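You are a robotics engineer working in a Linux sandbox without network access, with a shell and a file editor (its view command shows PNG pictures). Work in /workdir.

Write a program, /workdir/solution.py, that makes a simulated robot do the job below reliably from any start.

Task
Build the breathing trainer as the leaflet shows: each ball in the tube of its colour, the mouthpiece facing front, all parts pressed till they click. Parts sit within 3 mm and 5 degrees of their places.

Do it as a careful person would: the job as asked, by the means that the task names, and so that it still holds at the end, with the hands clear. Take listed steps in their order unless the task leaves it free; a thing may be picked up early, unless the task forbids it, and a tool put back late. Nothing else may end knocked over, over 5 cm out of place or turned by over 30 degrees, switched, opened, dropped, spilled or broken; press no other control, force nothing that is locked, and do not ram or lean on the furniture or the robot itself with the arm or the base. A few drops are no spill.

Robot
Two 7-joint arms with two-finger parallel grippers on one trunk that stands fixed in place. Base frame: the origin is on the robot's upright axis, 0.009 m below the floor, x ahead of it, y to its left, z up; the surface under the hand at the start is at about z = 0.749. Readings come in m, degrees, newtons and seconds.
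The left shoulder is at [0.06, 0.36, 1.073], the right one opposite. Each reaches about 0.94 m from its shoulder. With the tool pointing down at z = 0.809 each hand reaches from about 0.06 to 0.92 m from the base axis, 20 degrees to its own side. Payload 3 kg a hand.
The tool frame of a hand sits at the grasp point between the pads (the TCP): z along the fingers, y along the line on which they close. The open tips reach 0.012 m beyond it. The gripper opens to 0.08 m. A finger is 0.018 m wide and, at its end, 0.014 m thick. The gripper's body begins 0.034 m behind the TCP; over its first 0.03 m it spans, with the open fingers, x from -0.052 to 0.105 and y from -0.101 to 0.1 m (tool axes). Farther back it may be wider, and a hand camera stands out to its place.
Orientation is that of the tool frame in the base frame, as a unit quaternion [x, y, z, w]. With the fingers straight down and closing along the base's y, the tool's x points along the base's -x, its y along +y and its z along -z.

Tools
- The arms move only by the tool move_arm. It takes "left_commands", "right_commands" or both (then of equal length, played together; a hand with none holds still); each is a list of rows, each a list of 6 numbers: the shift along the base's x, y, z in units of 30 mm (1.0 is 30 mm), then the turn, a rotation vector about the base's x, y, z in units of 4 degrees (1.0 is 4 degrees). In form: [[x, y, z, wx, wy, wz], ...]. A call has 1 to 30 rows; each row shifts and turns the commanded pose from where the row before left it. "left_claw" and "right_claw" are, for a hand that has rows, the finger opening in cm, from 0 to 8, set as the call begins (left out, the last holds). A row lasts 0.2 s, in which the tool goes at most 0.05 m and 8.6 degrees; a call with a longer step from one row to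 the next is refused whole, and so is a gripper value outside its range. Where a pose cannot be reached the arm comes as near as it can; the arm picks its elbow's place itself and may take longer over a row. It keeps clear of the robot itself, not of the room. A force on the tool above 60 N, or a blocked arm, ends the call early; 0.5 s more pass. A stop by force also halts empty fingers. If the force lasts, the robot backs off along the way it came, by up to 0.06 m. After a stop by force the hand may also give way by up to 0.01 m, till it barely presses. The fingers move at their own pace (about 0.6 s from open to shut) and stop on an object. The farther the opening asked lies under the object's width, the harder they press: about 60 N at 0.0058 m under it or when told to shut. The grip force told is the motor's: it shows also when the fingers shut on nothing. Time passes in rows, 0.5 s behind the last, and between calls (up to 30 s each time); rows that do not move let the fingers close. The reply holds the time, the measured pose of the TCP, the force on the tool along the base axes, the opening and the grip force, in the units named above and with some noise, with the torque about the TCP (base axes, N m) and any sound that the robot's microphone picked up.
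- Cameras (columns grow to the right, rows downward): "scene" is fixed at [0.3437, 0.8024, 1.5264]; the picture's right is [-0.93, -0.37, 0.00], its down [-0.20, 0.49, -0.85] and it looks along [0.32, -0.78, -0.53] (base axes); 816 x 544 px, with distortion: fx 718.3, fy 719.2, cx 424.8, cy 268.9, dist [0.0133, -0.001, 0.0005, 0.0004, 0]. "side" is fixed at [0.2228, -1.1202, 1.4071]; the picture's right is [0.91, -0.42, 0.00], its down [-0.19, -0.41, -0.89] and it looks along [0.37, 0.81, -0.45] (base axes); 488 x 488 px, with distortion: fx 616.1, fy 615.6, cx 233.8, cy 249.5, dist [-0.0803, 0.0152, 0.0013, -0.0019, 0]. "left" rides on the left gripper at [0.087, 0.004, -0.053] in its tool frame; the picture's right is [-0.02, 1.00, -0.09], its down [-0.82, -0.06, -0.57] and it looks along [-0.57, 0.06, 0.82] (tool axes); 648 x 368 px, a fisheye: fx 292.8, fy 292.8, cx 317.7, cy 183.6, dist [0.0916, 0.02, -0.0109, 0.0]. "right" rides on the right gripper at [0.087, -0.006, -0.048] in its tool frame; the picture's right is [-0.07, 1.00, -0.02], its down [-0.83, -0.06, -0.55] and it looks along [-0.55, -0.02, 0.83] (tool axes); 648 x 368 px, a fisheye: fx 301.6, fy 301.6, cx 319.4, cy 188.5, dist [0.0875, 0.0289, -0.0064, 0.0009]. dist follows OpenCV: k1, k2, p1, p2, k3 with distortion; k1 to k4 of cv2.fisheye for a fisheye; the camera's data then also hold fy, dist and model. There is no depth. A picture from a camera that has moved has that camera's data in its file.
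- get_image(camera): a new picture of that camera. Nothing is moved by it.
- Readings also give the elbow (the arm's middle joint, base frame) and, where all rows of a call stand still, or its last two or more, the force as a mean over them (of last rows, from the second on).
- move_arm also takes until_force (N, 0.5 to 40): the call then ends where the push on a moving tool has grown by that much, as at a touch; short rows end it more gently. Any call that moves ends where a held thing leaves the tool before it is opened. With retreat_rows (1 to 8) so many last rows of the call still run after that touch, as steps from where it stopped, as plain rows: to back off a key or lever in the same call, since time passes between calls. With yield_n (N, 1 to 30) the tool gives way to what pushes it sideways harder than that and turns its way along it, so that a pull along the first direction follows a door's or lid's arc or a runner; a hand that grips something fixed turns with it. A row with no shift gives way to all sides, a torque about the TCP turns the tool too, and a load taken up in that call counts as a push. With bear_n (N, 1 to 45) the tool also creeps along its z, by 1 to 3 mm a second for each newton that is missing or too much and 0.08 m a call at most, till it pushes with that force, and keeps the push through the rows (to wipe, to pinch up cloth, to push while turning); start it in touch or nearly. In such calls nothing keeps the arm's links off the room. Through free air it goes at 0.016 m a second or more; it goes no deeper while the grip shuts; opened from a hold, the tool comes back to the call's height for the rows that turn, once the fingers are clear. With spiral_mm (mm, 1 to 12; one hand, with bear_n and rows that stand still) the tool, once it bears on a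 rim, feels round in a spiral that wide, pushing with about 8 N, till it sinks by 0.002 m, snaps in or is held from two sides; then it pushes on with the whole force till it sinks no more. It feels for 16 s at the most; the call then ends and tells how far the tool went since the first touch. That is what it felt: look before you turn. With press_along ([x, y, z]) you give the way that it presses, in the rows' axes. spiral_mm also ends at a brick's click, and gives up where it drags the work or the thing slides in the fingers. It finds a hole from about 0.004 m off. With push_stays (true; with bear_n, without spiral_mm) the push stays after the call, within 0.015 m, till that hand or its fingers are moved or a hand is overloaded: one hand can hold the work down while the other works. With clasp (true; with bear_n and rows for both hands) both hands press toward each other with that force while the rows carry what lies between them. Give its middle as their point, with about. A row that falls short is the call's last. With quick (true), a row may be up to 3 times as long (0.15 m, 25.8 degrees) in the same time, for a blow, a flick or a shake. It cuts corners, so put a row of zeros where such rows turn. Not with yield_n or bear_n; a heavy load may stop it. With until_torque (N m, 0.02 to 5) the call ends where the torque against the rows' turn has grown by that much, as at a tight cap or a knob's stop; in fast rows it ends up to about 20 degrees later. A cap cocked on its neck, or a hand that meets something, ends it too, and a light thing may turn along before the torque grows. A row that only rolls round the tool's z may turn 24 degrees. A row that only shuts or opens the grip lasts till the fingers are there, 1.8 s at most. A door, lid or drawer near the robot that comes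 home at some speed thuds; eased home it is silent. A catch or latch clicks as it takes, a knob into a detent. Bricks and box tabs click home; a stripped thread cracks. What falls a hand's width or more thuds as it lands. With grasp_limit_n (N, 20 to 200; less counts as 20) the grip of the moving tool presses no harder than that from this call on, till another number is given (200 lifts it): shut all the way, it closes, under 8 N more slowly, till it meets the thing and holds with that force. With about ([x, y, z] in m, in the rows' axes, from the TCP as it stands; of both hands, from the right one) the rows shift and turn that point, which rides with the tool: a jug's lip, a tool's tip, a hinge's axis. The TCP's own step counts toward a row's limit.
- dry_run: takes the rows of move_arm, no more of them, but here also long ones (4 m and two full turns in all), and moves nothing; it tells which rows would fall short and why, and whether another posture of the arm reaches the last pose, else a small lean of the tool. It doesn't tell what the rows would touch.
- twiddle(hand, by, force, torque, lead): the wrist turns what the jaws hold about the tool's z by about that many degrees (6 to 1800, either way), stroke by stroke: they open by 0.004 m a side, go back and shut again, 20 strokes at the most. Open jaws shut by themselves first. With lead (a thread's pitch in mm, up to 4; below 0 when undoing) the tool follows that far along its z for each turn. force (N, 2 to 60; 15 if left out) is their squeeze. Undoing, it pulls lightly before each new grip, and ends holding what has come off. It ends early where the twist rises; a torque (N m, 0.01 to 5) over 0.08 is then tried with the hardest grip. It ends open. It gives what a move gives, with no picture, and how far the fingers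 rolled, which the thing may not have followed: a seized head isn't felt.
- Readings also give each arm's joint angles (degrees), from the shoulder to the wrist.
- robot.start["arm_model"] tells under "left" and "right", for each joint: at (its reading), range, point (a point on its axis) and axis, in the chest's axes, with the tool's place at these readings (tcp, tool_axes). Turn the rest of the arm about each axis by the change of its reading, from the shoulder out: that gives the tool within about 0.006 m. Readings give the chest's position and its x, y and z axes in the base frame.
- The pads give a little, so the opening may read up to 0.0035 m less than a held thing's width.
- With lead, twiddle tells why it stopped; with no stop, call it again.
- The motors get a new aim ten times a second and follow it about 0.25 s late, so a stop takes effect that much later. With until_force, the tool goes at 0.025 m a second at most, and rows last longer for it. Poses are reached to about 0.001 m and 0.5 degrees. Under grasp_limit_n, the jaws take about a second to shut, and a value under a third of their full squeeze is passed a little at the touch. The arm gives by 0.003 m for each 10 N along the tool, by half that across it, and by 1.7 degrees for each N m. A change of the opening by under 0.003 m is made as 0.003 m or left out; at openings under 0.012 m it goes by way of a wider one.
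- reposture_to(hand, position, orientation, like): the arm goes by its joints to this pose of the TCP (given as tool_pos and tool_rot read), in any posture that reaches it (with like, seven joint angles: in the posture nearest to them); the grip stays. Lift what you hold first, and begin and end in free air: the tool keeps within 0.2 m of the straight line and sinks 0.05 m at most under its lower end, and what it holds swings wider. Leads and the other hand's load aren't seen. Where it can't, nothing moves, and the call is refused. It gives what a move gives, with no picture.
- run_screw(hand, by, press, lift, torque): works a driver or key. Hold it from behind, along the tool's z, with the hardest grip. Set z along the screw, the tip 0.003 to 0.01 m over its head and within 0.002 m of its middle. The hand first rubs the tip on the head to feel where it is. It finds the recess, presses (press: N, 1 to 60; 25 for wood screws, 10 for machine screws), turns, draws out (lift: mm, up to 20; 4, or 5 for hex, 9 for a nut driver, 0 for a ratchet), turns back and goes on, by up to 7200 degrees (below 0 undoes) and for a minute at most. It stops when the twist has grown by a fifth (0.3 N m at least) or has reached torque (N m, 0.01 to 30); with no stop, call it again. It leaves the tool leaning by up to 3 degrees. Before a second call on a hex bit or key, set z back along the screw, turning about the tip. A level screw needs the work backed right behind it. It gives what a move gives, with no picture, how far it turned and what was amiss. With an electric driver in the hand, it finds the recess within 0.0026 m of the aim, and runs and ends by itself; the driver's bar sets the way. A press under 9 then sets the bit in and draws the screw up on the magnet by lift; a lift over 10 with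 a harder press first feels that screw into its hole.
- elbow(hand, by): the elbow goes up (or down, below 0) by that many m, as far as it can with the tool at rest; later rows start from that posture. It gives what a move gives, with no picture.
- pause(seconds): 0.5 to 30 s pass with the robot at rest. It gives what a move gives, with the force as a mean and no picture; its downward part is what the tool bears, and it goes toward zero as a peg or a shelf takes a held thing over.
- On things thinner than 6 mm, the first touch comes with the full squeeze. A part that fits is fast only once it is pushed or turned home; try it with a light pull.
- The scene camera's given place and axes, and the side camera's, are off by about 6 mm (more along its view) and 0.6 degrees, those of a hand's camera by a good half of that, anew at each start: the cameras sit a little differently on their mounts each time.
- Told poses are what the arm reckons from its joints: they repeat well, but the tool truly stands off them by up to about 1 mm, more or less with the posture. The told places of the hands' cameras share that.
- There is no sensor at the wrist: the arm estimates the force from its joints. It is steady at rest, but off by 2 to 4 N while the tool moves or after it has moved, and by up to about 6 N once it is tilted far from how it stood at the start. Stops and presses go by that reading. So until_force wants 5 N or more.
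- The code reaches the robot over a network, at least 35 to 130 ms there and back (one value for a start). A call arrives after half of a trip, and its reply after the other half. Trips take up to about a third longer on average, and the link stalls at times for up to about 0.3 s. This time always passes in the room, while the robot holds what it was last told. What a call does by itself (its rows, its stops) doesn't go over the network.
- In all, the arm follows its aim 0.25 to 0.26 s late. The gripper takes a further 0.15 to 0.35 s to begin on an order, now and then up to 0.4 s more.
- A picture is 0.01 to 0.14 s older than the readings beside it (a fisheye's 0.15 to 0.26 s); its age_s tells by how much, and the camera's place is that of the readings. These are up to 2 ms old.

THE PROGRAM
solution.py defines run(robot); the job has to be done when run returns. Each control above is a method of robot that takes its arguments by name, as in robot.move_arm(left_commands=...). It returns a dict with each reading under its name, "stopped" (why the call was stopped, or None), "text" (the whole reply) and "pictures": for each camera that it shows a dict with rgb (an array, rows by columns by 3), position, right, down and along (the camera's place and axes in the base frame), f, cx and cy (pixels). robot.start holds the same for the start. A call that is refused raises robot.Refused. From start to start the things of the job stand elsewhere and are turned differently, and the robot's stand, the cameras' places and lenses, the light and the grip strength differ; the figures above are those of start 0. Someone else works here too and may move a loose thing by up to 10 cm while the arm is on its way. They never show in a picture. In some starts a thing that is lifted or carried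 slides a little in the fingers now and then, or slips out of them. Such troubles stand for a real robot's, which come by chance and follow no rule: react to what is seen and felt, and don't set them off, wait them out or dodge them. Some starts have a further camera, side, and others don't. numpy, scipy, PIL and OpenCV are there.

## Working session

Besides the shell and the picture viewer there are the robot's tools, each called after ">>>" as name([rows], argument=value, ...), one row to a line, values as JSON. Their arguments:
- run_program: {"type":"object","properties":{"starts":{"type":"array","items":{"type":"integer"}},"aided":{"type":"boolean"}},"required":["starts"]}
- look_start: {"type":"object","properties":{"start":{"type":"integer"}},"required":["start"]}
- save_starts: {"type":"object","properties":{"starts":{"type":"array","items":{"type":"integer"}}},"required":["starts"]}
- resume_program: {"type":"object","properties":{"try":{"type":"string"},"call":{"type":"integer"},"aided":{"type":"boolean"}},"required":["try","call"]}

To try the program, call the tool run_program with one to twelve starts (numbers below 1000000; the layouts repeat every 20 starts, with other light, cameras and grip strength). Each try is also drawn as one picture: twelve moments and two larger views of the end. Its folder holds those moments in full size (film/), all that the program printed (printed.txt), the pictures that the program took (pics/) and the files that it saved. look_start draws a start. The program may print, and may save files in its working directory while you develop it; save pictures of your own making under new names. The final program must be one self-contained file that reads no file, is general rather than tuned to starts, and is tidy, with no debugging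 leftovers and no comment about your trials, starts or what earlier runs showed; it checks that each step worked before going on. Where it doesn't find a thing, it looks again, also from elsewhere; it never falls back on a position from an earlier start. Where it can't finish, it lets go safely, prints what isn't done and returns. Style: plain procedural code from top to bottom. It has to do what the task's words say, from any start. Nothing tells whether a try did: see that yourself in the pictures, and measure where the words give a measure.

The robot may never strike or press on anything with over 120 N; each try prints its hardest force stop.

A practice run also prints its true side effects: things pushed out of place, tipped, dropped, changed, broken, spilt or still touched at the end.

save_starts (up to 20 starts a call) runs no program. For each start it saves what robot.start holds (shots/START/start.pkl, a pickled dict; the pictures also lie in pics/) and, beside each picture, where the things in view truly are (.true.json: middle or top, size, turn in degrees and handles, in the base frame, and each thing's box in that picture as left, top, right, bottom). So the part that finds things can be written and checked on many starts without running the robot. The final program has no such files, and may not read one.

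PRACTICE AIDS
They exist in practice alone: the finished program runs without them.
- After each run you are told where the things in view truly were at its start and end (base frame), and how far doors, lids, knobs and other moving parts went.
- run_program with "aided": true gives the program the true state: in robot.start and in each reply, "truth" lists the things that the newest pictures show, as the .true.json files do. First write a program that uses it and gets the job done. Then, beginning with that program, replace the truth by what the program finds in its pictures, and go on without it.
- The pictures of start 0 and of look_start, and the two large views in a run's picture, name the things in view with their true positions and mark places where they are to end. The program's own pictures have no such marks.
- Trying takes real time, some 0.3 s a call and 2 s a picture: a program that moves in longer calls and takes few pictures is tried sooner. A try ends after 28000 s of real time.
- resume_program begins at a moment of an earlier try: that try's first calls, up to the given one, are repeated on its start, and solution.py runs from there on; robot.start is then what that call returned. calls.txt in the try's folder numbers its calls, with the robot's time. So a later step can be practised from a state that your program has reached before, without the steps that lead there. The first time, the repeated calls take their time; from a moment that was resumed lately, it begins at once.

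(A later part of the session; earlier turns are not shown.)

```bash
cd /workdir && sed -n 36,118p src/p3*.py; cat src/p4*.py src/p5*.py
```

```text
        u = x * stretch + 2 * k[2] * x * y + k[3] * (square + 2 * x * x)
        v = y * stretch + 2 * k[3] * x * y + k[2] * (square + 2 * y * y)
    return np.stack([view["f"] * u + view["cx"], view["fy"] * v + view["cy"]], -1)


def project(job, view, points):
    return to_pixels(view, unapply(camera_pose(job, view), points))


def in_picture(view, pixels, border=2):
    height, width = view["rgb"].shape[:2]
    return ((pixels > border) & (pixels < np.array([width, height]) - 1 - border)).all(-1)


def colours_at(job, view, pixels):
    """Balanced colours at a two-dimensional array of pixels."""
    found = cv2.remap(view["rgb"], pixels.astype(np.float32), None, cv2.INTER_CUBIC)
    return found * job["gains"][view["camera"]]


def paint_match(colours, paint):
    """From 0 to 1, how well a two-dimensional array of colours fits a paint (or one paint a row)."""
    hue, saturation, value = np.moveaxis(cv2.cvtColor(colours.astype(np.float32), cv2.COLOR_RGB2HSV), -1, 0)
    middle, tolerance, rise0, rise1, fall0, fall1 = np.moveaxis(PAINT_TABLE[paint], -1, 0)[..., None]
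    return (ramp(np.abs(wrap(hue - middle)), 1.7 * tolerance, tolerance) * ramp(value, 0.04, 0.1)
            * ramp(saturation, rise0, rise1) * ramp(saturation, fall1, fall0))


def grid_at(height):
    return np.dstack([GRID, np.full(GRID.shape[:2], height)])


def cell_of(points):
    index = np.round((points[..., :2] - GRID[0, 0]) / CELL).astype(int)
    return tuple(np.moveaxis(np.clip(index, 0, np.array(GRID.shape[:2]) - 1), -1, 0))


def balance_colours(job, views):
    """Sets each camera's gains so that the bench has the same colour in all of them."""
    points = grid_at(job["bench"])[(np.abs(GRID - [0.72, -0.05]) < [0.14, 0.35]).all(-1)]
    for camera in {view["camera"] for view in views}:
        seen = []
        for view in views:
            if view["camera"] == camera:
                pixels = project(job, view, points)
                column, row = pixels[in_picture(view, pixels)].astype(int).T
                seen.append(view["rgb"][row, column] + 1.0)
        seen = np.vstack(seen)
        level = np.median(seen.mean(1))
        usable = seen[seen.max(1) <= max(248, np.percentile(seen.max(1), 50))]
        tint = usable / usable.mean(1, keepdims=True)
        usual = np.median(tint[np.ptp(tint, axis=1) < 0.45], 0)
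        job["gains"][camera] = (BENCH_COLOUR / (level * usual)).astype(np.float32)


def behind(planes, eye, points, margin):
    """Which points a convex body, grown by a margin, hides from an eye."""
    height, slope = planes[:, :3] @ eye + planes[:, 3] - margin, (points - eye) @ planes[:, :3].T
    cut = -height / np.where(np.abs(slope) < 1e-12, 1e-12, slope)
    return np.where(slope < 0, cut, 0).max(1, initial=0) < np.where(slope >= 0, cut, 1).min(1, initial=1)


def behind_hands(job, view, points):
    eye, hidden = camera_pose(job, view)[:3, 3], np.zeros(len(points), bool)
    for hand, (tool, width) in view["hands"].items():
        start = unapply(tool, eye)
        way = unapply(tool, points) - start + 1e-12
        low, high = hand_boxes(job, hand, width)
        for k in range(FINGER_BOXES if hand == view["camera"] else len(low)):
            a, b = (low[k] - 0.001 - start) / way, (high[k] + 0.001 - start) / way
            hidden |= np.minimum(a, b).max(1, initial=0) < np.maximum(a, b).min(1, initial=1)
    return hidden


def behind_parts(job, view, points, but):
    eye, hidden = camera_pose(job, view)[:3, 3], np.zeros(len(points), bool)
    rays = unit(points - eye)
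    for name, pose in job["poses"].items():
        if name != but:
            model = job["models"][name]
            near = np.linalg.norm(np.cross(rays, middle_of(job, name) - eye), axis=1) < model["radius"] + 0.002
            for planes in model["opaque"] if near.any() else []:
                hidden[near] |= behind(planes, unapply(pose, eye), unapply(pose, points[near]), 0.0005)


# ---------------------------------------------------------------- arm kinematics

def read_arm(start, hand):
    arm = {key: np.array(value, float) for key, value in start["arm_model"][hand].items()}
    chest = frame(np.array(start["chest axes"]).T, start["chest position"])
    arm["point"] = apply(chest, arm["point"])
    arm["axis"] = unit(arm["axis"] @ chest[:3, :3].T)
    arm["tool"] = chest @ frame(arm["tool_axes"].T, arm["tcp"])
    arm["low"], arm["high"] = arm["range"][:, 0] + 4.0, arm["range"][:, 1] - 4.0
    arm["low"][3] = 32.0  # the elbow is stretched here
    return arm


def forward(arm, joints):
    """Tool poses, joint axes and joint points for rows of joint angles."""
    rotation, offset = np.tile(np.eye(3), (len(joints), 1, 1)), np.zeros((len(joints), 3))
    axes, points = [], []
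    for axis, point, angle in zip(arm["axis"], arm["point"], np.radians(joints - arm["at"]).T):
        axes.append(rotation @ axis)
        points.append(rotation @ point + offset)
        cross, angle = np.cross(np.eye(3), axis), angle[:, None, None]
        rotation = rotation @ (np.eye(3) + np.sin(angle) * cross + (1 - np.cos(angle)) * (cross @ cross))
        offset = points[-1] - rotation @ point
    moved = np.tile(np.eye(4), (len(joints), 1, 1))
    moved[:, :3, :3], moved[:, :3, 3] = rotation, offset
    return moved @ arm["tool"], np.stack(axes, 1), np.stack(points, 1)


def lean_of(tools):
    return angle_between(-UP, tools[..., :3, 2])


def yaw_of(tools):
    """The turn about the vertical that is left when a tool's lean is taken back."""
    lean = unit(np.cross(-UP, tools[..., :3, 2])) * lean_of(tools)[..., None]
    return heading(-(turn(lean, -1.0) @ tools[..., :3, :3])[..., 0])


def tool_rotation(yaw, pitch=0.0):
    """Fingers down and the camera looking toward yaw; pitch swings the fingers that way."""
    return turn(UP, yaw) @ turn(EY, -pitch) @ FINGERS_DOWN


def shoulder_to_wrist(arm, tools):
    return tools[..., :3, 3] - 0.207 * tools[..., :3, 2] - arm["point"][0]


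def reach_to(job, points):
    """How far points are from the nearer shoulder, seen from above."""
    return np.min([np.linalg.norm((points - arm["point"][0])[..., :2], axis=-1) for arm in job["arms"].values()], 0)


def inverse(job, hand, tools):
    """Elbow-up joint angles for tool poses, and each posture's strain (inf where out of reach)."""
    arm, tools = job["arms"][hand], np.reshape(tools, (-1, 4, 4))
    joints, strain = np.tile([0.0, 30, 0, 95, 0, 55, 0], (len(tools), 1)), np.full(len(tools), np.inf)
    near = np.linalg.norm(shoulder_to_wrist(arm, tools), axis=1) < 0.81
    if not near.any():
        return joints, strain
    goal, q = tools[near], joints[near]
    bearing = heading(shoulder_to_wrist(arm, goal))
    q[:, 0] = -SIDE[hand] * bearing
    q[:, 6] = wrap(SIDE[hand] * (yaw_of(goal) - bearing) + 45) - 45
    for k in range(36):
        q = np.clip(q, arm["low"], arm["high"])
        now, axes, points = forward(arm, q)
        twist = Rotation.from_matrix(goal[:, :3, :3] @ now[:, :3, :3].transpose(0, 2, 1)).as_rotvec()
        error = np.hstack([goal[:, :3, 3] - now[:, :3, 3], 0.3 * twist])
        columns = np.concatenate([np.cross(axes, now[:, None, :3, 3] - points), 0.3 * axes], 2)
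        pull = (columns @ error[..., None])[..., 0]
        free = ~(((q <= arm["low"]) & (pull < 0)) | ((q >= arm["high"]) & (pull > 0)))
        columns = columns * free[..., None]
        rows = columns.transpose(0, 2, 1)
        relax = -np.radians(q) * [0, 0, 0.3, 0, 0.1, 0, 0] * (k < 20)
        wanted = error[..., None] - rows @ relax[..., None]
        step = relax + (columns @ np.linalg.solve(rows @ columns + 2e-4 * np.eye(6), wanted))[..., 0]
        q = q + np.degrees(step / np.maximum(1, np.abs(step).max(1, keepdims=True) / 0.35))
    room = np.minimum(q - arm["low"], arm["high"] - q)
    effort = (ramp(room, 25, 0) ** 2).sum(1) + ramp(np.abs(q[:, 4]), 60, 150) + ramp(np.abs(q[:, 2]), 40, 90)
    reached = (np.linalg.norm(error, axis=1) < 0.0008) & (points[:, 3, 2] > arm["point"][0, 2] - 0.09)
    joints[near], strain[near] = q, np.where(reached, effort, np.inf)
    return joints, strain


# ---------------------------------------------------------------- robot calls

def call(job, control, **arguments):
    """Uses a control, and keeps track of the readings, of clicks and of what the hands hold."""
    reply = getattr(job["robot"], control)(**arguments)
    job["reading"] = dict(job["reading"], **reply)
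    job["clicks"] += any(sound in str(reply.get("heard")) for sound in ("snap", "click"))
    for hand, hold in job["held"].items():
        job["poses"][hold["name"]] = tool_pose(job, hand) @ hold["pose"]
    return reply


def tool_pose(job, hand):
    reading = job["reading"]
    return frame(Rotation.from_quat(reading[hand + "_tool_rot"]).as_matrix(), reading[hand + "_tool_pos"])


def joint_angles(job, hand):
    return np.array(job["reading"][hand + "_joint angles"])


def opening(job, hand):
    return job["reading"][hand + "_grip_width"]


def upward_force(job, hand):
    return job["reading"][hand + "_ft_force"][2]


def rows_along(start, path, pace):
    rows = []
    for goal in path:
        way = goal[:3, 3] - start[:3, 3]
        twist = Rotation.from_matrix(goal[:3, :3] @ start[:3, :3].T).as_rotvec(degrees=True)
        count = int(max(np.linalg.norm(way) / pace, np.linalg.norm(twist) / 8.0)) + 1
        rows += [(np.append(way / 0.03, twist / 4.0) / count).tolist()] * count
        start = goal
    return rows


def move(job, hand, path, pace=0.03, **options):
    """Moves the tool through poses. Tells whether it got through without a stop."""
    rows = rows_along(tool_pose(job, hand), path, pace)
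    for first in range(0, len(rows), 30):
        if call(job, "move_arm", **{hand + "_commands": rows[first:first + 30]}, **options)["stopped"]:
            return False
    return True


def in_reach(job, hand, path):
    """Asks the arm whether it can follow a path from its present posture."""
    path = [path[k] for k in np.unique(np.linspace(0, len(path) - 1, 30).round().astype(int))]
    rows = []
    for a, b in zip([tool_pose(job, hand)] + path, path):
        twist = Rotation.from_matrix(b[:3, :3] @ a[:3, :3].T).as_rotvec(degrees=True)
        rows.append(np.append((b[:3, 3] - a[:3, 3]) / 0.03, twist / 4.0).tolist())
    return "fall short" not in call(job, "dry_run", **{hand + "_commands": rows})["text"]


def set_fingers(job, hand, width, **options):
    centimetres = float(np.clip(100 * width, 0.0, 8.0))
    call(job, "move_arm", **{hand + "_commands": [[0.0] * 6], hand + "_claw": centimetres}, **options)


def take_picture(job, camera):
    call(job, "pause", seconds=0.8)  # a picture is older than the readings beside it
    return make_view(job, camera, call(job, "get_image", camera=camera)["pictures"][camera])


# ---------------------------------------------------------------- room for the hand

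FINGER_BOXES = 6
FINGER_TIP = 0.012


def hand_boxes(job, hand, width):
    """Lower and upper corners of boxes that cover the hand, in its tool frame; the fingers come first."""
    inner = 500 * width
    finger = [((-9, inner, -10), (9, inner + 14, 1000 * FINGER_TIP)),
              ((-10, inner + 2, -24), (10, inner + 21, -10)),
              ((-11, inner + 2, -40), (11, inner + 27, -24))]
    finger += [((x0, -y1, z0), (x1, -y0, z1)) for (x0, y0, z0), (x1, y1, z1) in finger]
    lens = 1000 * job["lenses"][hand][:3, 3]
    body = [((-21, -102, -70), (21, 102, -37)),
            ((-31, -104, -110), (31, 104, -70)),
            ((-52, -20, -76), (-21, 20, -34)),
            (lens - (17, 16, 9), lens + (17, 16, 9)),
            (lens - (9, 16, 17), lens + (9, 16, 17)),
            ((21, -12, -100), (80, 12, -52)),
            ((-55, -55, -200), (55, 55, -110))]
    boxes = np.array(finger + body) / 1000
    return boxes[:, 0], boxes[:, 1]


def stereo_points(job, views):
    """Points on textured surfaces in the first picture's camera frame, from pictures a few centimetres apart."""
    u, v = np.meshgrid(np.arange(-262, 262) / 250, np.arange(-154, 154) / 250)
    angle, eye = np.hypot(u, v), camera_pose(job, views[0])
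    rays = np.dstack([u * np.sinc(angle / np.pi), v * np.sinc(angle / np.pi), np.cos(angle)])
    few_rays = cv2.resize(rays, None, fx=0.25, fy=0.25, interpolation=cv2.INTER_AREA)
    roots = [np.sqrt(view["rgb"].astype(np.float32) + 10) for view in views]
    details = [cv2.GaussianBlur(root, (0, 0), 0.8) - cv2.GaussianBlur(root, (0, 0), 2.5) for root in roots]

    def laid_on_rays(k, nearness):
        pixels = project(job, views[k], apply(eye, few_rays / nearness)).astype(np.float32)
        return cv2.remap(details[k], cv2.resize(pixels, None, fx=4, fy=4), None, cv2.INTER_LINEAR)

    def energy(image):
        return cv2.blur(image * image, (7, 7))[::2, ::2].sum(2)

    first, levels = laid_on_rays(0, 1.0), np.arange(0.05, 8.5, 0.07)
    costs = np.array([sum(energy(laid_on_rays(k, level) - first) for k in range(1, len(views))) for level in levels])
    best, least = costs.argmin(0), costs.min(0)
    rival = np.where(np.abs(np.arange(len(levels))[:, None, None] - best) > 3, costs, np.inf).min(0)
    own = (first[::2, ::2] ** 2).sum(2)
    sure = ((least < 0.8 * energy(first)) & (rival > 2 * least) & (best > 15) & (best < len(levels) - 1)
            & (own > 0.7 * energy(first)) & (own > 8 * np.median(own)))
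    before, here, after = (costs[(best[sure] + k,) + np.nonzero(sure)] for k in (-1, 0, 1))
    nearness = levels[best[sure]] + 0.035 * (before - after) / (before - 2 * here + after + 1e-9)
    return rays[::2, ::2][sure] / nearness[:, None]


def thinned(points, spacing):
    return points[np.unique(np.round(points / spacing), axis=0, return_index=True)[1]]


def obstacles(job, *but):
    """Points on the clutter and on the parts that are not in a hand."""
    but += tuple(hold["name"] for hold in job["held"].values())
    return np.vstack([job["clutter"]] + [apply(pose, job["models"][name]["skin"])
                                         for name, pose in job["poses"].items() if name not in but])


def lowest_point(boxes, tools):
    low, high = boxes
    upward = tools[:, 2, :3]
    return tools[:, 2, 3] + (upward @ (low + high).T - np.abs(upward) @ (high - low).T).min(1) / 2


def clearance(boxes, tools, points, enough=0.03):
    """For each tool pose, the least gap between points and boxes that ride on the tool."""
    low, high = boxes
    middle, half = (low.min(0) + high.max(0)) / 2, (high.max(0) - low.min(0)) / 2 + enough
    gaps = np.full(len(tools), enough)
    for k, tool in enumerate(tools):
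        local = unapply(tool, points)
        for axis in (2, 0, 1):
            local = local[np.abs(local[:, axis] - middle[axis]) < half[axis]]
        beyond = np.maximum(low.T[..., None] - local.T[:, None], local.T[:, None] - high.T[..., None])
        gaps[k] = (np.linalg.norm(np.maximum(beyond, 0), axis=0) + np.minimum(beyond.max(0), 0)).min(initial=enough)
    return gaps


def forearm_line(job, hand, joints):
    tools, _, places = forward(job["arms"][hand], joints)
    return np.array([tools[:, :3, 3] - 0.21 * tools[:, :3, 2]] + list(np.linspace(places[:, 4], places[:, 3], 6)[:4]))


def arm_clearance(job, hand, joints, points):
    """For each posture, the least gap that wrist and forearm leave to points and to the bench."""
    line = forearm_line(job, hand, joints)
    gaps = cKDTree(points).query(line, eps=0.05, distance_upper_bound=0.13)[0]
    return np.minimum(gaps, line[..., 2] - job["bench"]).min(0) - 0.085


# ---------------------------------------------------------------- moving about

def hand_points(job, hand, width):
    low, high = hand_boxes(job, hand, width)
    lattices = [np.meshgrid(*(np.linspace(a, b, int((b - a) / (0.005 if k < FINGER_BOXES else 0.014)) + 2)
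                              for a, b in zip(low[k], high[k]))) for k in range(len(low))]
    return np.vstack([np.stack(lattice, -1).reshape(-1, 3) for lattice in lattices])


def arm_points(job, hand):
    """Points on a hand, its wrist and its forearm as they stand."""
    balls = forearm_line(job, hand, joint_angles(job, hand)[None]) + thinned(sphere(0.075, 0), 0.03)
    return np.vstack([apply(tool_pose(job, hand), hand_points(job, hand, opening(job, hand))), balls.reshape(-1, 3)])


def free_heights(job, hand, tools, floor):
    """For tool poses, the height from which hand and load pass over what is under them, and over a floor."""
    points, heights = obstacles(job), np.full(GRID.shape[:2], floor)
    np.maximum.at(heights, cell_of(points), points[:, 2])
    heights = cv2.dilate(heights, cv2.getStructuringElement(cv2.MORPH_ELLIPSE, (11, 11)))
    body = [thinned(hand_points(job, hand, opening(job, hand)), 0.01), thinned(sphere(0.075, -0.21), 0.02)]
    if hand in job["held"]:
        hold = job["held"][hand]
        body.append(thinned(apply(hold["pose"], job["models"][hold["name"]]["skin"]), 0.007))
    body = np.vstack(body)
    placed = (apply(tool, body) for tool in tools)
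    return tools[:, 2, 3] + 0.02 + np.array([np.max(heights[cell_of(points)] - points[:, 2]) for points in placed])


def cheapest_cells(costs, first, last):
    """The cheapest chain of neighbouring cells between two cells of a grid."""
    total = np.full(costs.shape, np.inf)
    total[last] = 0.0
    steps = np.hypot(*np.mgrid[-1:2, -1:2])
    for _ in range(2 * sum(costs.shape)):
        total = np.minimum(total, costs + ndimage.grey_erosion(total, structure=-steps, mode="constant", cval=np.inf))
    chain, padded = [first], np.pad(total, 1, constant_values=np.inf)
    while chain[-1] != last:
        row, column = chain[-1]
        down, right = divmod((padded[row:row + 3, column:column + 3] + steps + 9e9 * (steps == 0)).argmin(), 3)
        chain.append((row + down - 1, column + right - 1))
    return tuple(np.array(chain).T)


def overhead(job, hand, tool, height):
    """A reachable pose at a height over a tool pose, drawn in as far as needed, and its joint angles."""
    inward = -unit(shoulder_to_wrist(job["arms"][hand], tool) * [1, 1, 0])
    tools = np.array([shifted(tool, UP * max(0.0, height - tool[2, 3]) + inward * pull)
                      for pull in (0.0, 0.01, 0.025, -0.025, 0.05, -0.05, 0.1)])
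    joints, strain = inverse(job, hand, tools)
    k = np.isfinite(strain).argmax()
    return tools[k], joints[k]


def way_to(job, hand, goal):
    """Poses that lead to above a goal, clear of the other arm. A load goes low, and round things rather than over."""
    start, loaded = tool_pose(job, hand), hand in job["held"]
    ends = inverse(job, hand, [start, goal])[0]
    line = np.linspace(*ends, int(np.abs((ends[1] - ends[0]) / [1.7, 2.5, 2.5, 2.5, 6, 6, 7]).max()) + 2)
    line = forward(job["arms"][hand], line)[0]
    line[0], line[-1] = start, goal
    aside = np.cross(UP, goal[:3, 3] - start[:3, 3])
    floor = job["bench"] + 0.12 * (not loaded and np.linalg.norm(aside) > 0.1)
    other = thinned(arm_points(job, OTHER[hand]), 0.02)
    for spread in (0, 9):
        offsets = 0.02 * np.arange(-spread, spread + 1)
        tools = np.vstack([shifted(line, offset * unit(aside)) for offset in offsets])
        needed = free_heights(job, hand, tools, floor)
        near_ends = [end[2, 3] - (3 if loaded else 1) * np.linalg.norm((tools - end)[:, :2, 3], axis=1)
                     for end in (start, goal)]
        tools[:, 2, 3] = np.max([needed] + near_ends, 0, initial=0 if loaded else min(start[2, 3], goal[2, 3]))
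        joints, strain = inverse(job, hand, tools)
        gaps = np.minimum(clearance(hand_boxes(job, hand, opening(job, hand)), tools, other),
                          arm_clearance(job, hand, joints, other))
        costs = np.minimum(strain, 50) + 50 * ramp(gaps, 0.02, -0.01) + 40 * (needed - needed.min())
        if loaded:
            costs += 10 * ramp(within_bench(job, tools[:, :3, 3]), 0.04, -0.02)
        chain = cheapest_cells(costs.reshape(len(offsets), -1), (spread, 0), (spread, len(line) - 1))
        way = tools.reshape(len(offsets), -1, 4, 4)[chain]
        if costs.max() < (1.5 if loaded else 12):
            break
    way[:, 2, 3] = ndimage.grey_closing(ndimage.maximum_filter1d(way[:, 2, 3], 3), 5)
    return list(way)


def steer(job, hand, goal, **options):
    """Goes straight to a pose and takes out what is left of the error."""
    for _ in range(3):
        if not move(job, hand, [goal], **options):
            raise Setback("the %s hand was stopped on its way" % hand)
        tool = tool_pose(job, hand)
        if np.linalg.norm(tool[:3, 3] - goal[:3, 3]) < 0.0015 and np.abs(tool - goal).max() < 0.015:
            return
    raise Setback("the %s hand falls short of a pose" % hand)


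def reposture(job, hand, tool, joints):
    call(job, "reposture_to", hand=hand, position=tool[:3, 3].tolist(), like=joints.tolist(),
         orientation=Rotation.from_matrix(tool[:3, :3]).as_quat().tolist())


def travel(job, hand, goal):
    """Takes a hand to a pose, past whatever stands between."""
    way = way_to(job, hand, goal)
    if not in_reach(job, hand, way + [goal]):
        move(job, hand, [overhead(job, hand, way[0], job["bench"] + 0.34)[0]])
        reposture(job, hand, *overhead(job, hand, goal, job["bench"] + 0.34))
        way = way[-1:]
    way.append(shifted(goal, min(0.02, way[-1][2, 3] - goal[2, 3]) * UP))
    if not move(job, hand, way, 0.022 if hand in job["held"] else 0.04):
        raise Setback("the %s hand was stopped on its way" % hand)
    steer(job, hand, goal, until_force=12)


def park(job, hand):
    """Takes a hand out of the way, and its arm back to the usual posture."""
    place = frame(tool_rotation(25 * SIDE[hand]), (0.56, 0.6 * SIDE[hand], job["bench"] + 0.33))
    if np.abs(tool_pose(job, hand) - place).max() > 0.02:
        travel(job, hand, place)
        joints = inverse(job, hand, place)[0][0]
        if np.abs(joint_angles(job, hand) - joints).max() > 35:
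            reposture(job, hand, place, joints)
            steer(job, hand, place)
```

```bash
cd /workdir && cat src/p6*.py src/p7*.py
```

```text
# ---------------------------------------------------------------- looking

STATIONS = (((0.54, 0.44, 1.03), -10), ((0.55, 0.16, 1.03), -10), ((0.69, 0.09, 1.02), 2), ((0.70, 0.34, 1.02), 0))
SURE = {"base": 0.5, "top": 0.55, "tube": 0.51, "ball": 0.6, "filter": 0.5, "mouthpiece": 0.55}  # merits


def viewpoints(job, hand, point, distance):
    """Free tool poses from which a hand's camera sees a point: poses, directions to the camera and costs."""
    lens, tools, costs = job["lenses"][hand], [], []
    for yaw in range(0, 360, 20):
        for pitch in range(-30, 46, 15):
            rotation = tool_rotation(yaw, pitch)
            for aside, stretch in ((0, 1), (0, 1.35), (-0.4, 1), (0.4, 1), (0, 1.8)):
                target = apply(lens, unit([aside, -0.05, 1]) * distance * stretch)
                tools.append(frame(rotation, point - rotation @ target))
                costs.append(abs(aside) + 1.5 * (stretch - 1) + abs(pitch) / 150)
    tools, boxes = np.array(tools), hand_boxes(job, hand, 0.08)
    joints, strain = inverse(job, hand, tools)
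    costs = np.where(lowest_point(boxes, tools) > job["bench"] + 0.05, strain + costs, np.inf)
    tools, joints, costs = (values[np.isfinite(costs)] for values in (tools, joints, costs))
    sights, free = unit((tools @ lens)[:, :3, 3] - point), np.ones(len(tools), bool)
    for weight, points in [(0.7, obstacles(job))] + [(3.0, arm_points(job, holder)) for holder in job["held"]]:
        points = thinned(points, 0.01)
        free &= np.minimum(clearance(boxes, tools, points), arm_clearance(job, hand, joints, points)) > 0.025
        around = points[np.abs(np.linalg.norm(points - point, axis=1) - 0.14) < 0.08] - point
        costs += weight * (unit(around) @ sights.T > np.cos(np.radians(10))).any(0)
    costs += np.abs(angle_between(sights, UP) - 35) / 40
    return tools[free], sights[free], costs[free]


def look(job, point, count, distance=0.2, hands=HANDS, side=(0.0, 0.0, 0.0), across=(0.0, 0.0, 0.0)):
    """Pictures of a point from unlike directions, by the empty hand that gets the best ones.

    Those from one side, and those across a direction, count as better."""
    tours = []
    for hand in [hand for hand in hands if hand not in job["held"]]:
        tools, sights, costs = viewpoints(job, hand, point, distance)
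        costs, chosen = costs - sights @ side + (sights @ across) ** 2, []
        total = 2 * np.linalg.norm(tool_pose(job, hand)[:3, 3] - point)
        for _ in range(count if len(tools) else 0):
            chosen.append(costs.argmin())
            total += costs.min()
            costs = costs + 1.5 * ramp(angle_between(sights, sights[chosen[-1]]), 55, 0)
        if chosen:
            rolls = inverse(job, hand, tools[chosen])[0][:, 6]
            order = np.argsort(rolls * np.sign(rolls.mean() - joint_angles(job, hand)[6]))
            tours.append((total, hand, tools[chosen][order]))
    if not tours:
        return []
    _, hand, tools = cheapest(*tours)
    if not job["held"]:
        park(job, OTHER[hand])
    views = []
    for tool in tools:
        travel(job, hand, tool)
        if opening(job, hand) < 0.07:
            set_fingers(job, hand, 0.08)
        views.append(take_picture(job, hand))
    return views


def sweep(job, offsets):
    """Pictures of the whole bench from above: at each station, one for each offset."""
    groups = []
    for hand in HANDS:
        park(job, OTHER[hand])
        for station, pitch in STATIONS:
            groups.append([])
            for offset in offsets:
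                travel(job, hand, frame(tool_rotation(0, pitch), np.add(station, offset) * [1, SIDE[hand], 1]))
                groups[-1].append(take_picture(job, hand))
    return groups


def inspect(job, name, lead):
    """Looks closely where a part may be, and follows it if it shows nearby. Gives merit, pose and pictures."""
    model = job["models"][name]
    for _ in range(3):
        set_pose(job, name, lead)
        aim = middle_of(job, name) - 0.03 * UP * (name == "base")
        views = look(job, aim, 2, 0.23 if name == "base" else 0.18)
        found = best_first([rated(job, name, lead, views)] + search(job, name, views, aim))
        if found[0][0] < SURE[model["type"]]:
            views += look(job, aim, 2, 0.27, side=2 * UP)
            found = best_first([rated(job, name, found[0][1], views)] + search(job, name, views, aim)
                               + (search_tumbled(job, name, views, aim) if name != "base" else []))
        merit, lead = found[0]
        if merit < 0.25 or np.linalg.norm(apply(lead, model["middle"]) - middle_of(job, name)) < 0.03:
            break
    return merit, lead, views


def leads_to(job, name, last):
    """Poses at which a part may be: where it was last, then what ever wider looks suggest."""
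    middle = job["models"][name]["middle"]
    if last is not None:
        yield last
    for wide in (False, True, True) if last is not None else (True, True):
        job["poses"] = {other: pose for other, pose in job["poses"].items() if other != name or name == "base"}
        if wide:
            views = sum(sweep(job, [job["dice"].uniform((-0.06, -0.06, 0), (0.02, 0.06, 0.02))]), [])
        else:
            views = look(job, np.append(last[:2, 3], job["bench"]), 4, 0.3)
        tried = []
        for merit, pose in search(job, name, views):
            place = apply(pose, middle)
            if merit > 0.3 and len(tried) < 2 and all(np.linalg.norm(place - other) > 0.05 for other in tried):
                tried.append(place)
                yield pose


def locate(job, name):
    """Finds a part that stands or lies loose. Gives the pictures that show it."""
    best = (0.0, job["poses"].get(name), [])
    for lead in leads_to(job, name, best[1]):
        best = best_first([best, inspect(job, name, lead)])[0]
        if best[0] > SURE[job["models"][name]["type"]] - 0.04:
            break
    if best[0] < SURE[job["models"][name]["type"]] - 0.08:
        raise Setback("the %s is not to be seen" % name)
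    set_pose(job, name, best[1])
    clear_clutter(job, name)
    return best[2]


# ---------------------------------------------------------------- surveying the bench

def crowded(points, count, radius):
    return points[cKDTree(points).query(points, count + 1)[0][:, -1] < radius]


def clutter_near(job, name, margin):
    near = np.linalg.norm(job["clutter"] - middle_of(job, name), axis=1) < job["models"][name]["radius"] + margin
    near[near] = gap_to(job, name, job["clutter"][near]) < margin
    return near


def clear_clutter(job, name):
    """Takes a part's own points out of the clutter."""
    job["clutter"] = job["clutter"][~clutter_near(job, name, 0.009)]


def map_clutter(job, clouds):
    """Keeps the stereo points that are on no part as obstacles, and the outline of the bench's proven area."""
    clouds = [cloud[(cloud[:, 2] > job["bench"] + 0.007) & (cloud[:, 0] > 0.42)] for cloud in clouds]
    points = np.vstack(clouds)
    witnesses = sum(cKDTree(cloud).query(points)[0] < 0.006 for cloud in clouds)
    job["clutter"] = thinned(np.vstack([points[witnesses > 1]] + [crowded(cloud, 6, 0.012) for cloud in clouds]), 0.004)
    for name in job["poses"]:
        clear_clutter(job, name)
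    tops = crowded(crowded(job["clutter"], 4, 0.012), 14, 0.025) - 0.004 * UP
    columns = np.vstack([tops - depth * UP for depth in np.arange(0, 0.3, 0.012)])
    job["clutter"] = np.vstack([thinned(columns[columns[:, 2] > job["bench"]], 0.006), np.zeros(3)])
    feet = obstacles(job)
    job["area"] = ConvexHull(feet[np.abs(feet[:, 2] - job["bench"] - 0.02) < 0.01, :2]).equations


def within_bench(job, points):
    """How far points lie inside the area on which things were seen to stand."""
    return -(points[..., :2] @ job["area"][:, :2].T + job["area"][:, 2]).max(-1)


def free_spots(job, points, radius, count, near):
    """Places on the bench in easy reach, with room of about a radius to some points."""
    spots = grid_at(job["bench"])[::3, ::3].reshape(-1, 3)
    room = cKDTree(points[:, :2]).query(spots[:, :2])[0] - radius
    reach = reach_to(job, spots)
    costs = 2 * ramp(room, 0.05, 0) + 2 * ramp(reach, 0.64, 0.8) + 2 * np.linalg.norm(spots - near, axis=1)
    costs[(room < 0.008) | (reach > 0.8) | (within_bench(job, spots) < radius)] = np.inf
    chosen = []
    while len(chosen) < count and np.isfinite(costs.min()):
        chosen.append((costs.min(), spots[costs.argmin()]))
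        costs[np.linalg.norm(spots - chosen[-1][1], axis=1) < 0.06] = np.inf
    return chosen


def feel_bench(job):
    """Measures the bench's height with a fingertip. Tells whether that worked."""
    for _, spot in free_spots(job, obstacles(job), 0.03, 8, np.array([0.62, 0.0, job["bench"]])):
        cost, hand, tool = fingertip_pose(job, [spot], 0.0, obstacles(job), (0,))
        if np.isfinite(cost):
            touched = touch(job, hand, tool, 0.0, 0.015)
            height = tool_pose(job, hand)[2, 3] - FINGER_TIP
            steer(job, hand, shifted(tool, 0.05 * UP))
            if touched and abs(height - job["bench"]) < 0.008:
                job["bench"] = height
                return True
    return False


def socket_colours(job, views):
    """The order of the colours of the base's rings."""
    rings = np.array([circle(18.3, DECK, x, ROW_Y) for x in (-PITCH, 0, PITCH)]) * job["scale"] / 1000
    seen = np.hstack([colours_at(job, view, project(job, view, apply(job["poses"]["base"], rings))) for view in views])
    match = {colour: paint_match(seen, PAINT[colour]).mean(1) for colour in COLOURS}
    return max(permutations(COLOURS), key=lambda order: sum(match[colour][k] for k, colour in enumerate(order)))


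def calibrate_on_base(job, rise):
    """Calibrates with pictures of the base from all round, near and far, during which it stood still."""
    mounts, scale, bench = dict(job["mounts"]), job["scale"], job["bench"]
    for _ in range(3):
        aim = apply(job["poses"]["base"], 0.03 * UP)
        views = sum((look(job, aim, count, distance, [hand])
                     for hand in HANDS for count, distance in ((2, 0.34), (3, 0.2))), [])
        for _, pose in search(job, "base", views[-5:])[:1]:
            set_pose(job, "base", shifted(pose, (bench - pose[2, 3]) * UP))
            calibrate(job, views, (12, 10, 7, 4, 3, 2, 2), rise)
        if min(agreement(job, "base", job["poses"]["base"], [view]) for view in views) > 0.42:
            return views
        job.update(mounts=dict(mounts), bench=bench)
        set_scale(job, scale)
        locate(job, "base")
    return locate(job, "base")


def map_bench(job, groups):
    """Notes the parts and the clutter that groups of pictures show."""
    views = [group[0] for group in groups]
    job["poses"] = {}
    for name in job["models"]:
        for merit, pose in search(job, name, views)[:1]:
            if merit > 0.3 or name == "base":
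                set_pose(job, name, pose)
    map_clutter(job, [apply(camera_pose(job, group[0]), stereo_points(job, group)) for group in groups])


def survey(job):
    """Maps the bench, finds the parts, and measures the kit, the bench's height and the cameras' seats."""
    groups = sweep(job, [(0, 0, 0), (-0.04, 0, 0), (0, 0.04, 0)])
    views = [group[0] for group in groups]
    balance_colours(job, views)
    found = search(job, "base", views)
    if not found:
        raise Setback("the base is not to be seen")
    job["poses"] = {"base": found[0][1]}
    calibrate(job, views, (8, 8, 6, 4, 3), 0.02)
    map_bench(job, groups)
    close = calibrate_on_base(job, 1e-6 if feel_bench(job) else 0.02)
    job["order"] = socket_colours(job, close)
    job["shapes"] = kit_shapes(job["order"])
    set_scale(job, job["scale"])
    base = job["poses"]["base"]
    map_bench(job, groups)
    set_pose(job, "base", base)


# ---------------------------------------------------------------- choosing grasps

ANY_TURN = range(0, 360, 15)
# Where a part can be gripped: place and width (mm), the hand's turns about the part's z, and a cost.
HANDLES = {
    "base": [((0, POST_Y, 94), 12.0, (off, 180 + off), abs(off) / 40) for off in range(-75, 91, 15)]
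    + [((0, PORT_Y, 40), 21.8, ANY_TURN, 4.0)],
    "top": [((x, 0, 12), 58.0, (0, 180), abs(x) / 25) for x in (0, -20, 20, -42, 42)],
    "tube": [((0, 0, z), 29.0, ANY_TURN, 0.0) for z in (92, 75, 52, 30)],
    "ball": [((0, 0, 4), 21.0, ANY_TURN, 0.0)],
    "filter": [((0, 0, 25), 48.0, ANY_TURN, 0.0), ((0, 0, 49), 22.0, ANY_TURN, 0.5), ((0, 0, 2), 28.6, ANY_TURN, 1.0)],
    "mouthpiece": [(apply(SPOUT, (0, 0, 18)), 27.0, (90, 270), 0.0), ((0, 0, 8), 28.6, ANY_TURN, 0.3)],
}
PLAY = 0.011  # how much wider than a part the fingers open
HOVER = 0.06


def grasps_of(job, name):
    """A part's grasps in its frame. Those of one family differ only by a turn about a round part's axis."""
    model, rows = job["models"][name], []
    for k, (place, width, turns, cost) in enumerate(HANDLES[model["type"]]):
        place, width = np.array(place) * job["scale"] / 1000, width * job["scale"] / 1000
        pitches = range(-50, 51, 10) if model["type"] in ("ball", "base") else range(-170, 181, 10)
        tools = np.array([frame(tool_rotation(yaw, pitch), place) for pitch in pitches for yaw in turns])
        low, high = hand_boxes(job, "left", width + 0.004)
        free = ((clearance((low[:FINGER_BOXES], high[:FINGER_BOXES]), tools, model["skin"], 0.004) > 0)
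                & (clearance((low[FINGER_BOXES:], high[FINGER_BOXES:]), tools, model["skin"], 0.004) > 0.003))
        rows += [(tools[i], width, cost, 1000 * k + (i // len(turns) if model["round"] else i)) for i in np.nonzero(free)[0]]
    return dict(zip(("tool", "width", "cost", "family"), map(np.array, zip(*rows))))


def above_floor(job, name, pose, tools, widths):
    """Raises tool poses till the fingertips clear what a part rests on. Gives them and how far each rose."""
    floor = pose[2, 3] - 0.0062 * job["scale"] if "ball" in name else job["bench"] + 0.0015
    slopes = np.abs(tools[:, 2, :3])
    tips = tools[:, 2, 3] - slopes[:, 0] * 0.009 - slopes[:, 1] * (widths / 2 + 0.02) - slopes[:, 2] * FINGER_TIP
    rise = np.maximum(0.0, floor - tips)
    return shifted(tools, rise[:, None] * UP), rise


def pose_costs(job, hand, tools, widths, ways_in, points):
    """What tool poses cost in strain, lean and tightness, also along ways in; inf where they can't be taken."""
    costs = np.full(len(tools), np.inf)
    if len(tools):
        points = points[np.linalg.norm(points - tools[:, :3, 3].mean(0), axis=1) < 0.45]
    for width in np.unique(widths):
        low, high = hand_boxes(job, hand, width)
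        low[FINGER_BOXES:] -= 0.003
        high[FINGER_BOXES:] += 0.003
        gaps = lowest_point((low[FINGER_BOXES:], high[FINGER_BOXES:]), tools) - job["bench"]
        able = np.nonzero((widths == width) & (lean_of(tools) < 72) & (gaps > 0))[0]
        joints, strain = inverse(job, hand, tools[able])
        costs[able] = strain + (lean_of(tools[able]) / 45) ** 2
        able, joints = able[np.isfinite(strain)], joints[np.isfinite(strain)]
        if not len(able):
            continue
        gaps[able] = np.minimum(gaps[able], arm_clearance(job, hand, joints, points))
        near = points[cKDTree(tools[able, :2, 3]).query(points[:, :2])[0] < 0.22]
        for offset in [np.zeros(3)] + [share * way for way in ways_in for share in (0.3, 0.65, 1.0)]:
            gaps[able] = np.minimum(gaps[able], clearance((low, high), shifted(tools, offset)[able], near, 0.016))
            costs[able[gaps[able] < 0.0003]] = np.inf
            able = able[np.isfinite(costs[able])]
        for way in ways_in:
            costs[able] += 0.2 * inverse(job, hand, shifted(tools, way)[able])[1]
        costs[able] += 2 * ramp(gaps[able], 0.016, 0) ** 2
    return costs


def pick_costs(job, hand, name, grasps):
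    """The tool poses that take a part where it is, and their costs."""
    pose = job["poses"][name]
    tools, rise = above_floor(job, name, pose, pose @ grasps["tool"], grasps["width"])
    slant = np.degrees(np.arcsin(np.minimum(1, np.abs(tools[:, 2, 1]))))
    costs = np.where((rise < 0.0095) & (slant < 40), grasps["cost"] + (slant / 15) ** 2, np.inf)
    able = np.isfinite(costs)
    doubtful = clutter_near(job, name, 0.03)  # stereo smears round a part's outline
    costs[able] += pose_costs(job, hand, tools[able], grasps["width"][able] + PLAY, [-HOVER * tools[able, :3, 2], 0.05 * UP],
                              obstacles(dict(job, clutter=job["clutter"][~doubtful]), name))
    aside = tools[:, :3, 1] * (grasps["width"][:, None] / 2 + 0.013)
    tips = [tools[:, :3, 3] + side * aside - back * tools[:, :3, 2] for side in (1, -1) for back in (0.0, 0.018)]
    crowding = cKDTree(job["clutter"][doubtful]).query_ball_point(tips, 0.012, return_length=True).sum(0)
    return tools, costs + 0.2 * crowding


def place_costs(job, hand, name, goal, grasps, able):
    """What it costs to set a part at a goal and let go, with each of the grasps that are able."""
    tools = above_floor(job, name, goal, goal @ grasps["tool"], grasps["width"])[0][able]
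    costs = np.where(able, grasps["cost"], np.inf)
    costs[able] += pose_costs(job, hand, tools, grasps["width"][able] + 0.005,
                              [-0.05 * tools[:, :3, 2], 0.06 * UP], obstacles(job, name))
    return costs


def meeting(job, giver, give, take, places):
    """The cheapest pose, at one of some places, of a part that one hand gives by a grasp and the other takes."""
    across = unit((take[:3, 2] - give[:3, 2]) * SIDE[giver])
    downward = unit(take[:3, 2] + give[:3, 2] + 1e-4 * np.cross(across, give[:3, 1]))
    level = np.array([np.cross(downward, across), across, -downward])
    angles = np.array(list(product(range(0, 360, 30), (0, -25, 25), (0, -30, 30))))
    rotations = Rotation.from_euler("yxz", angles, degrees=True).as_matrix() @ level
    poses = np.reshape([frame(rotation, place - rotation @ give[:3, 3]) for rotation in rotations for place in places],
                       (-1, 4, 4))
    costs = 2 * ramp(within_bench(job, poses[:, :3, 3]), 0.08, -0.02) + 6 * ((poses @ give)[:, 2, 3] - job["bench"] - 0.26)
    stands = [(giver, give), (OTHER[giver], take)]
    stands += [(hand, grasp @ frame(position=-HOVER * UP)) for hand, grasp in stands]
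    points = thinned(obstacles(job), 0.01)
    for hand, grasp in stands:
        tools = poses @ grasp
        costs[(lean_of(tools) > 100) | (lowest_point(hand_boxes(job, hand, 0.08), tools) < job["bench"] + 0.03)] = np.inf
        able = np.isfinite(costs)
        joints, strain = inverse(job, hand, tools[able])
        strain[arm_clearance(job, hand, joints, points) < 0.02] = np.inf
        costs[able] += 0.5 * strain + (lean_of(tools[able]) / 180) ** 2
    for k in np.argsort(costs)[:min(200, np.isfinite(costs).sum())]:
        if all(clearance(hand_boxes(job, hand, 0.08), [poses[k] @ grasp], points)[0] > 0.025 for hand, grasp in stands):
            return costs[k], poses[k]
    return np.inf, None


def plan_handover(job, giver, give, width, grasps, costs, tries):
    """How the other hand best takes over, given what its grasps cost: cost, grasp's index and part's pose."""
    apart = angle_between(grasps["tool"][:, :3, 2], give[:3, 2])
    costs = np.where(apart > 75, costs + ramp(apart, 110, 75), np.inf)
    points = apply(give, hand_points(job, giver, width + PLAY))
    for taken in np.unique(grasps["width"]):
        able = np.isfinite(costs) & (grasps["width"] == taken)
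        gaps = clearance(hand_boxes(job, OTHER[giver], taken + PLAY), grasps["tool"][able], points, 0.02)
        costs[able] += np.where(gaps > 0.003, 1.5 * ramp(gaps, 0.02, 0) ** 2, np.inf)
    best = (np.inf, None, None)
    places = [(x, y, job["bench"] + 0.26) for x, y in ((0.6, 0.0), (0.6, 0.12), (0.6, -0.12), (0.66, 0.0))]
    for k in np.argsort(costs)[:tries]:
        if costs[k] + 0.3 < best[0]:
            cost, pose = meeting(job, giver, give, grasps["tool"][k], places)
            best = cheapest(best, (cost + costs[k], k, pose))
    return best


def least_by_family(grasps, costs):
    least = np.full(grasps["family"].max() + 1, np.inf)
    np.minimum.at(least, grasps["family"], costs)
    return least[grasps["family"]]


def plan_route(job, name, goals, may_hand_over):
    """The cheapest way to pick a part up so that it can be set at one of some goals (cost and pose), or None."""
    grasps, best = grasps_of(job, name), {"cost": np.inf}
    picks = {hand: pick_costs(job, hand, name, grasps) for hand in HANDS}

    def route(cost, hand, k, onward=None):
        grasp = np.linalg.inv(job["poses"][name]) @ picks[hand][0][k]
        found = {"cost": cost, "hand": hand, "grasp": grasp, "width": grasps["width"][k], "onward": onward}
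        return found if cost < best["cost"] else best

    for goal_cost, goal in sorted(goals, key=lambda goal: goal[0]):
        for hand, (_, costs) in picks.items():
            able = goal_cost + least_by_family(grasps, costs) < best["cost"]
            costs = goal_cost + costs + least_by_family(grasps, place_costs(job, hand, name, goal, grasps, able))
            best = route(costs.min(), hand, costs.argmin())
    for hand, (tools, costs) in picks.items() if may_hand_over else []:
        if costs.min() + 3 < best["cost"]:
            onward = place_costs(job, OTHER[hand], name, goals[0][1], grasps, np.ones(len(costs), bool))
            onward = least_by_family(grasps, onward)
            for k in np.argsort(costs)[:40]:
                if costs[k] + onward.min() + 3.5 < best["cost"]:
                    give = np.linalg.inv(job["poses"][name]) @ tools[k]
                    cost = plan_handover(job, hand, give, grasps["width"][k], grasps, onward, 4)[0]
                    best = route(costs[k] + cost + 2.5, hand, k, (grasps, onward))
    return best if np.isfinite(best["cost"]) else None


def placing(job, hand, goals):
    """The cheapest of some goals for what a hand holds, as it sits in the fingers: cost and tool pose."""
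    hold, best = job["held"][hand], (np.inf, None)
    name, model = hold["name"], job["models"][hold["name"]]
    grasp = np.linalg.inv(hold["pose"])
    tools = np.array([frame(turn(UP, yaw)) @ grasp for yaw in (range(0, 360, 10) if model["round"] else [0])])
    grasps = {"tool": tools, "width": np.full(len(tools), hold["width"]), "cost": 0.0}
    for goal_cost, goal in sorted(goals, key=lambda goal: goal[0]):
        if goal_cost < best[0]:
            placed, rise = above_floor(job, name, goal, goal @ tools, grasps["width"])
            costs = goal_cost + place_costs(job, hand, name, goal, grasps, rise < 0.008) + 200 * rise
            best = cheapest(best, (costs.min(), placed[costs.argmin()]))
    return best


def fingertip_pose(job, spots, width, points, pitches, ways=()):
    """The cheapest way to set the fingertips' lowest edge on one of some spots: cost, hand and tool pose."""
    tools = np.array([frame(tool_rotation(yaw, pitch), spot) @ frame(position=(-0.009 * np.sign(pitch), 0, -FINGER_TIP))
                      for spot in spots for yaw in ANY_TURN for pitch in pitches])
    best = (np.inf, None, None)
    for hand in HANDS:
        costs = pose_costs(job, hand, tools, np.full(len(tools), width), [0.04 * UP, *ways], points)
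        costs += np.linalg.norm(tool_pose(job, hand)[:3, 3] - spots[0])
        best = cheapest(best, (costs.min(), hand, tools[costs.argmin()]))
    return best
```

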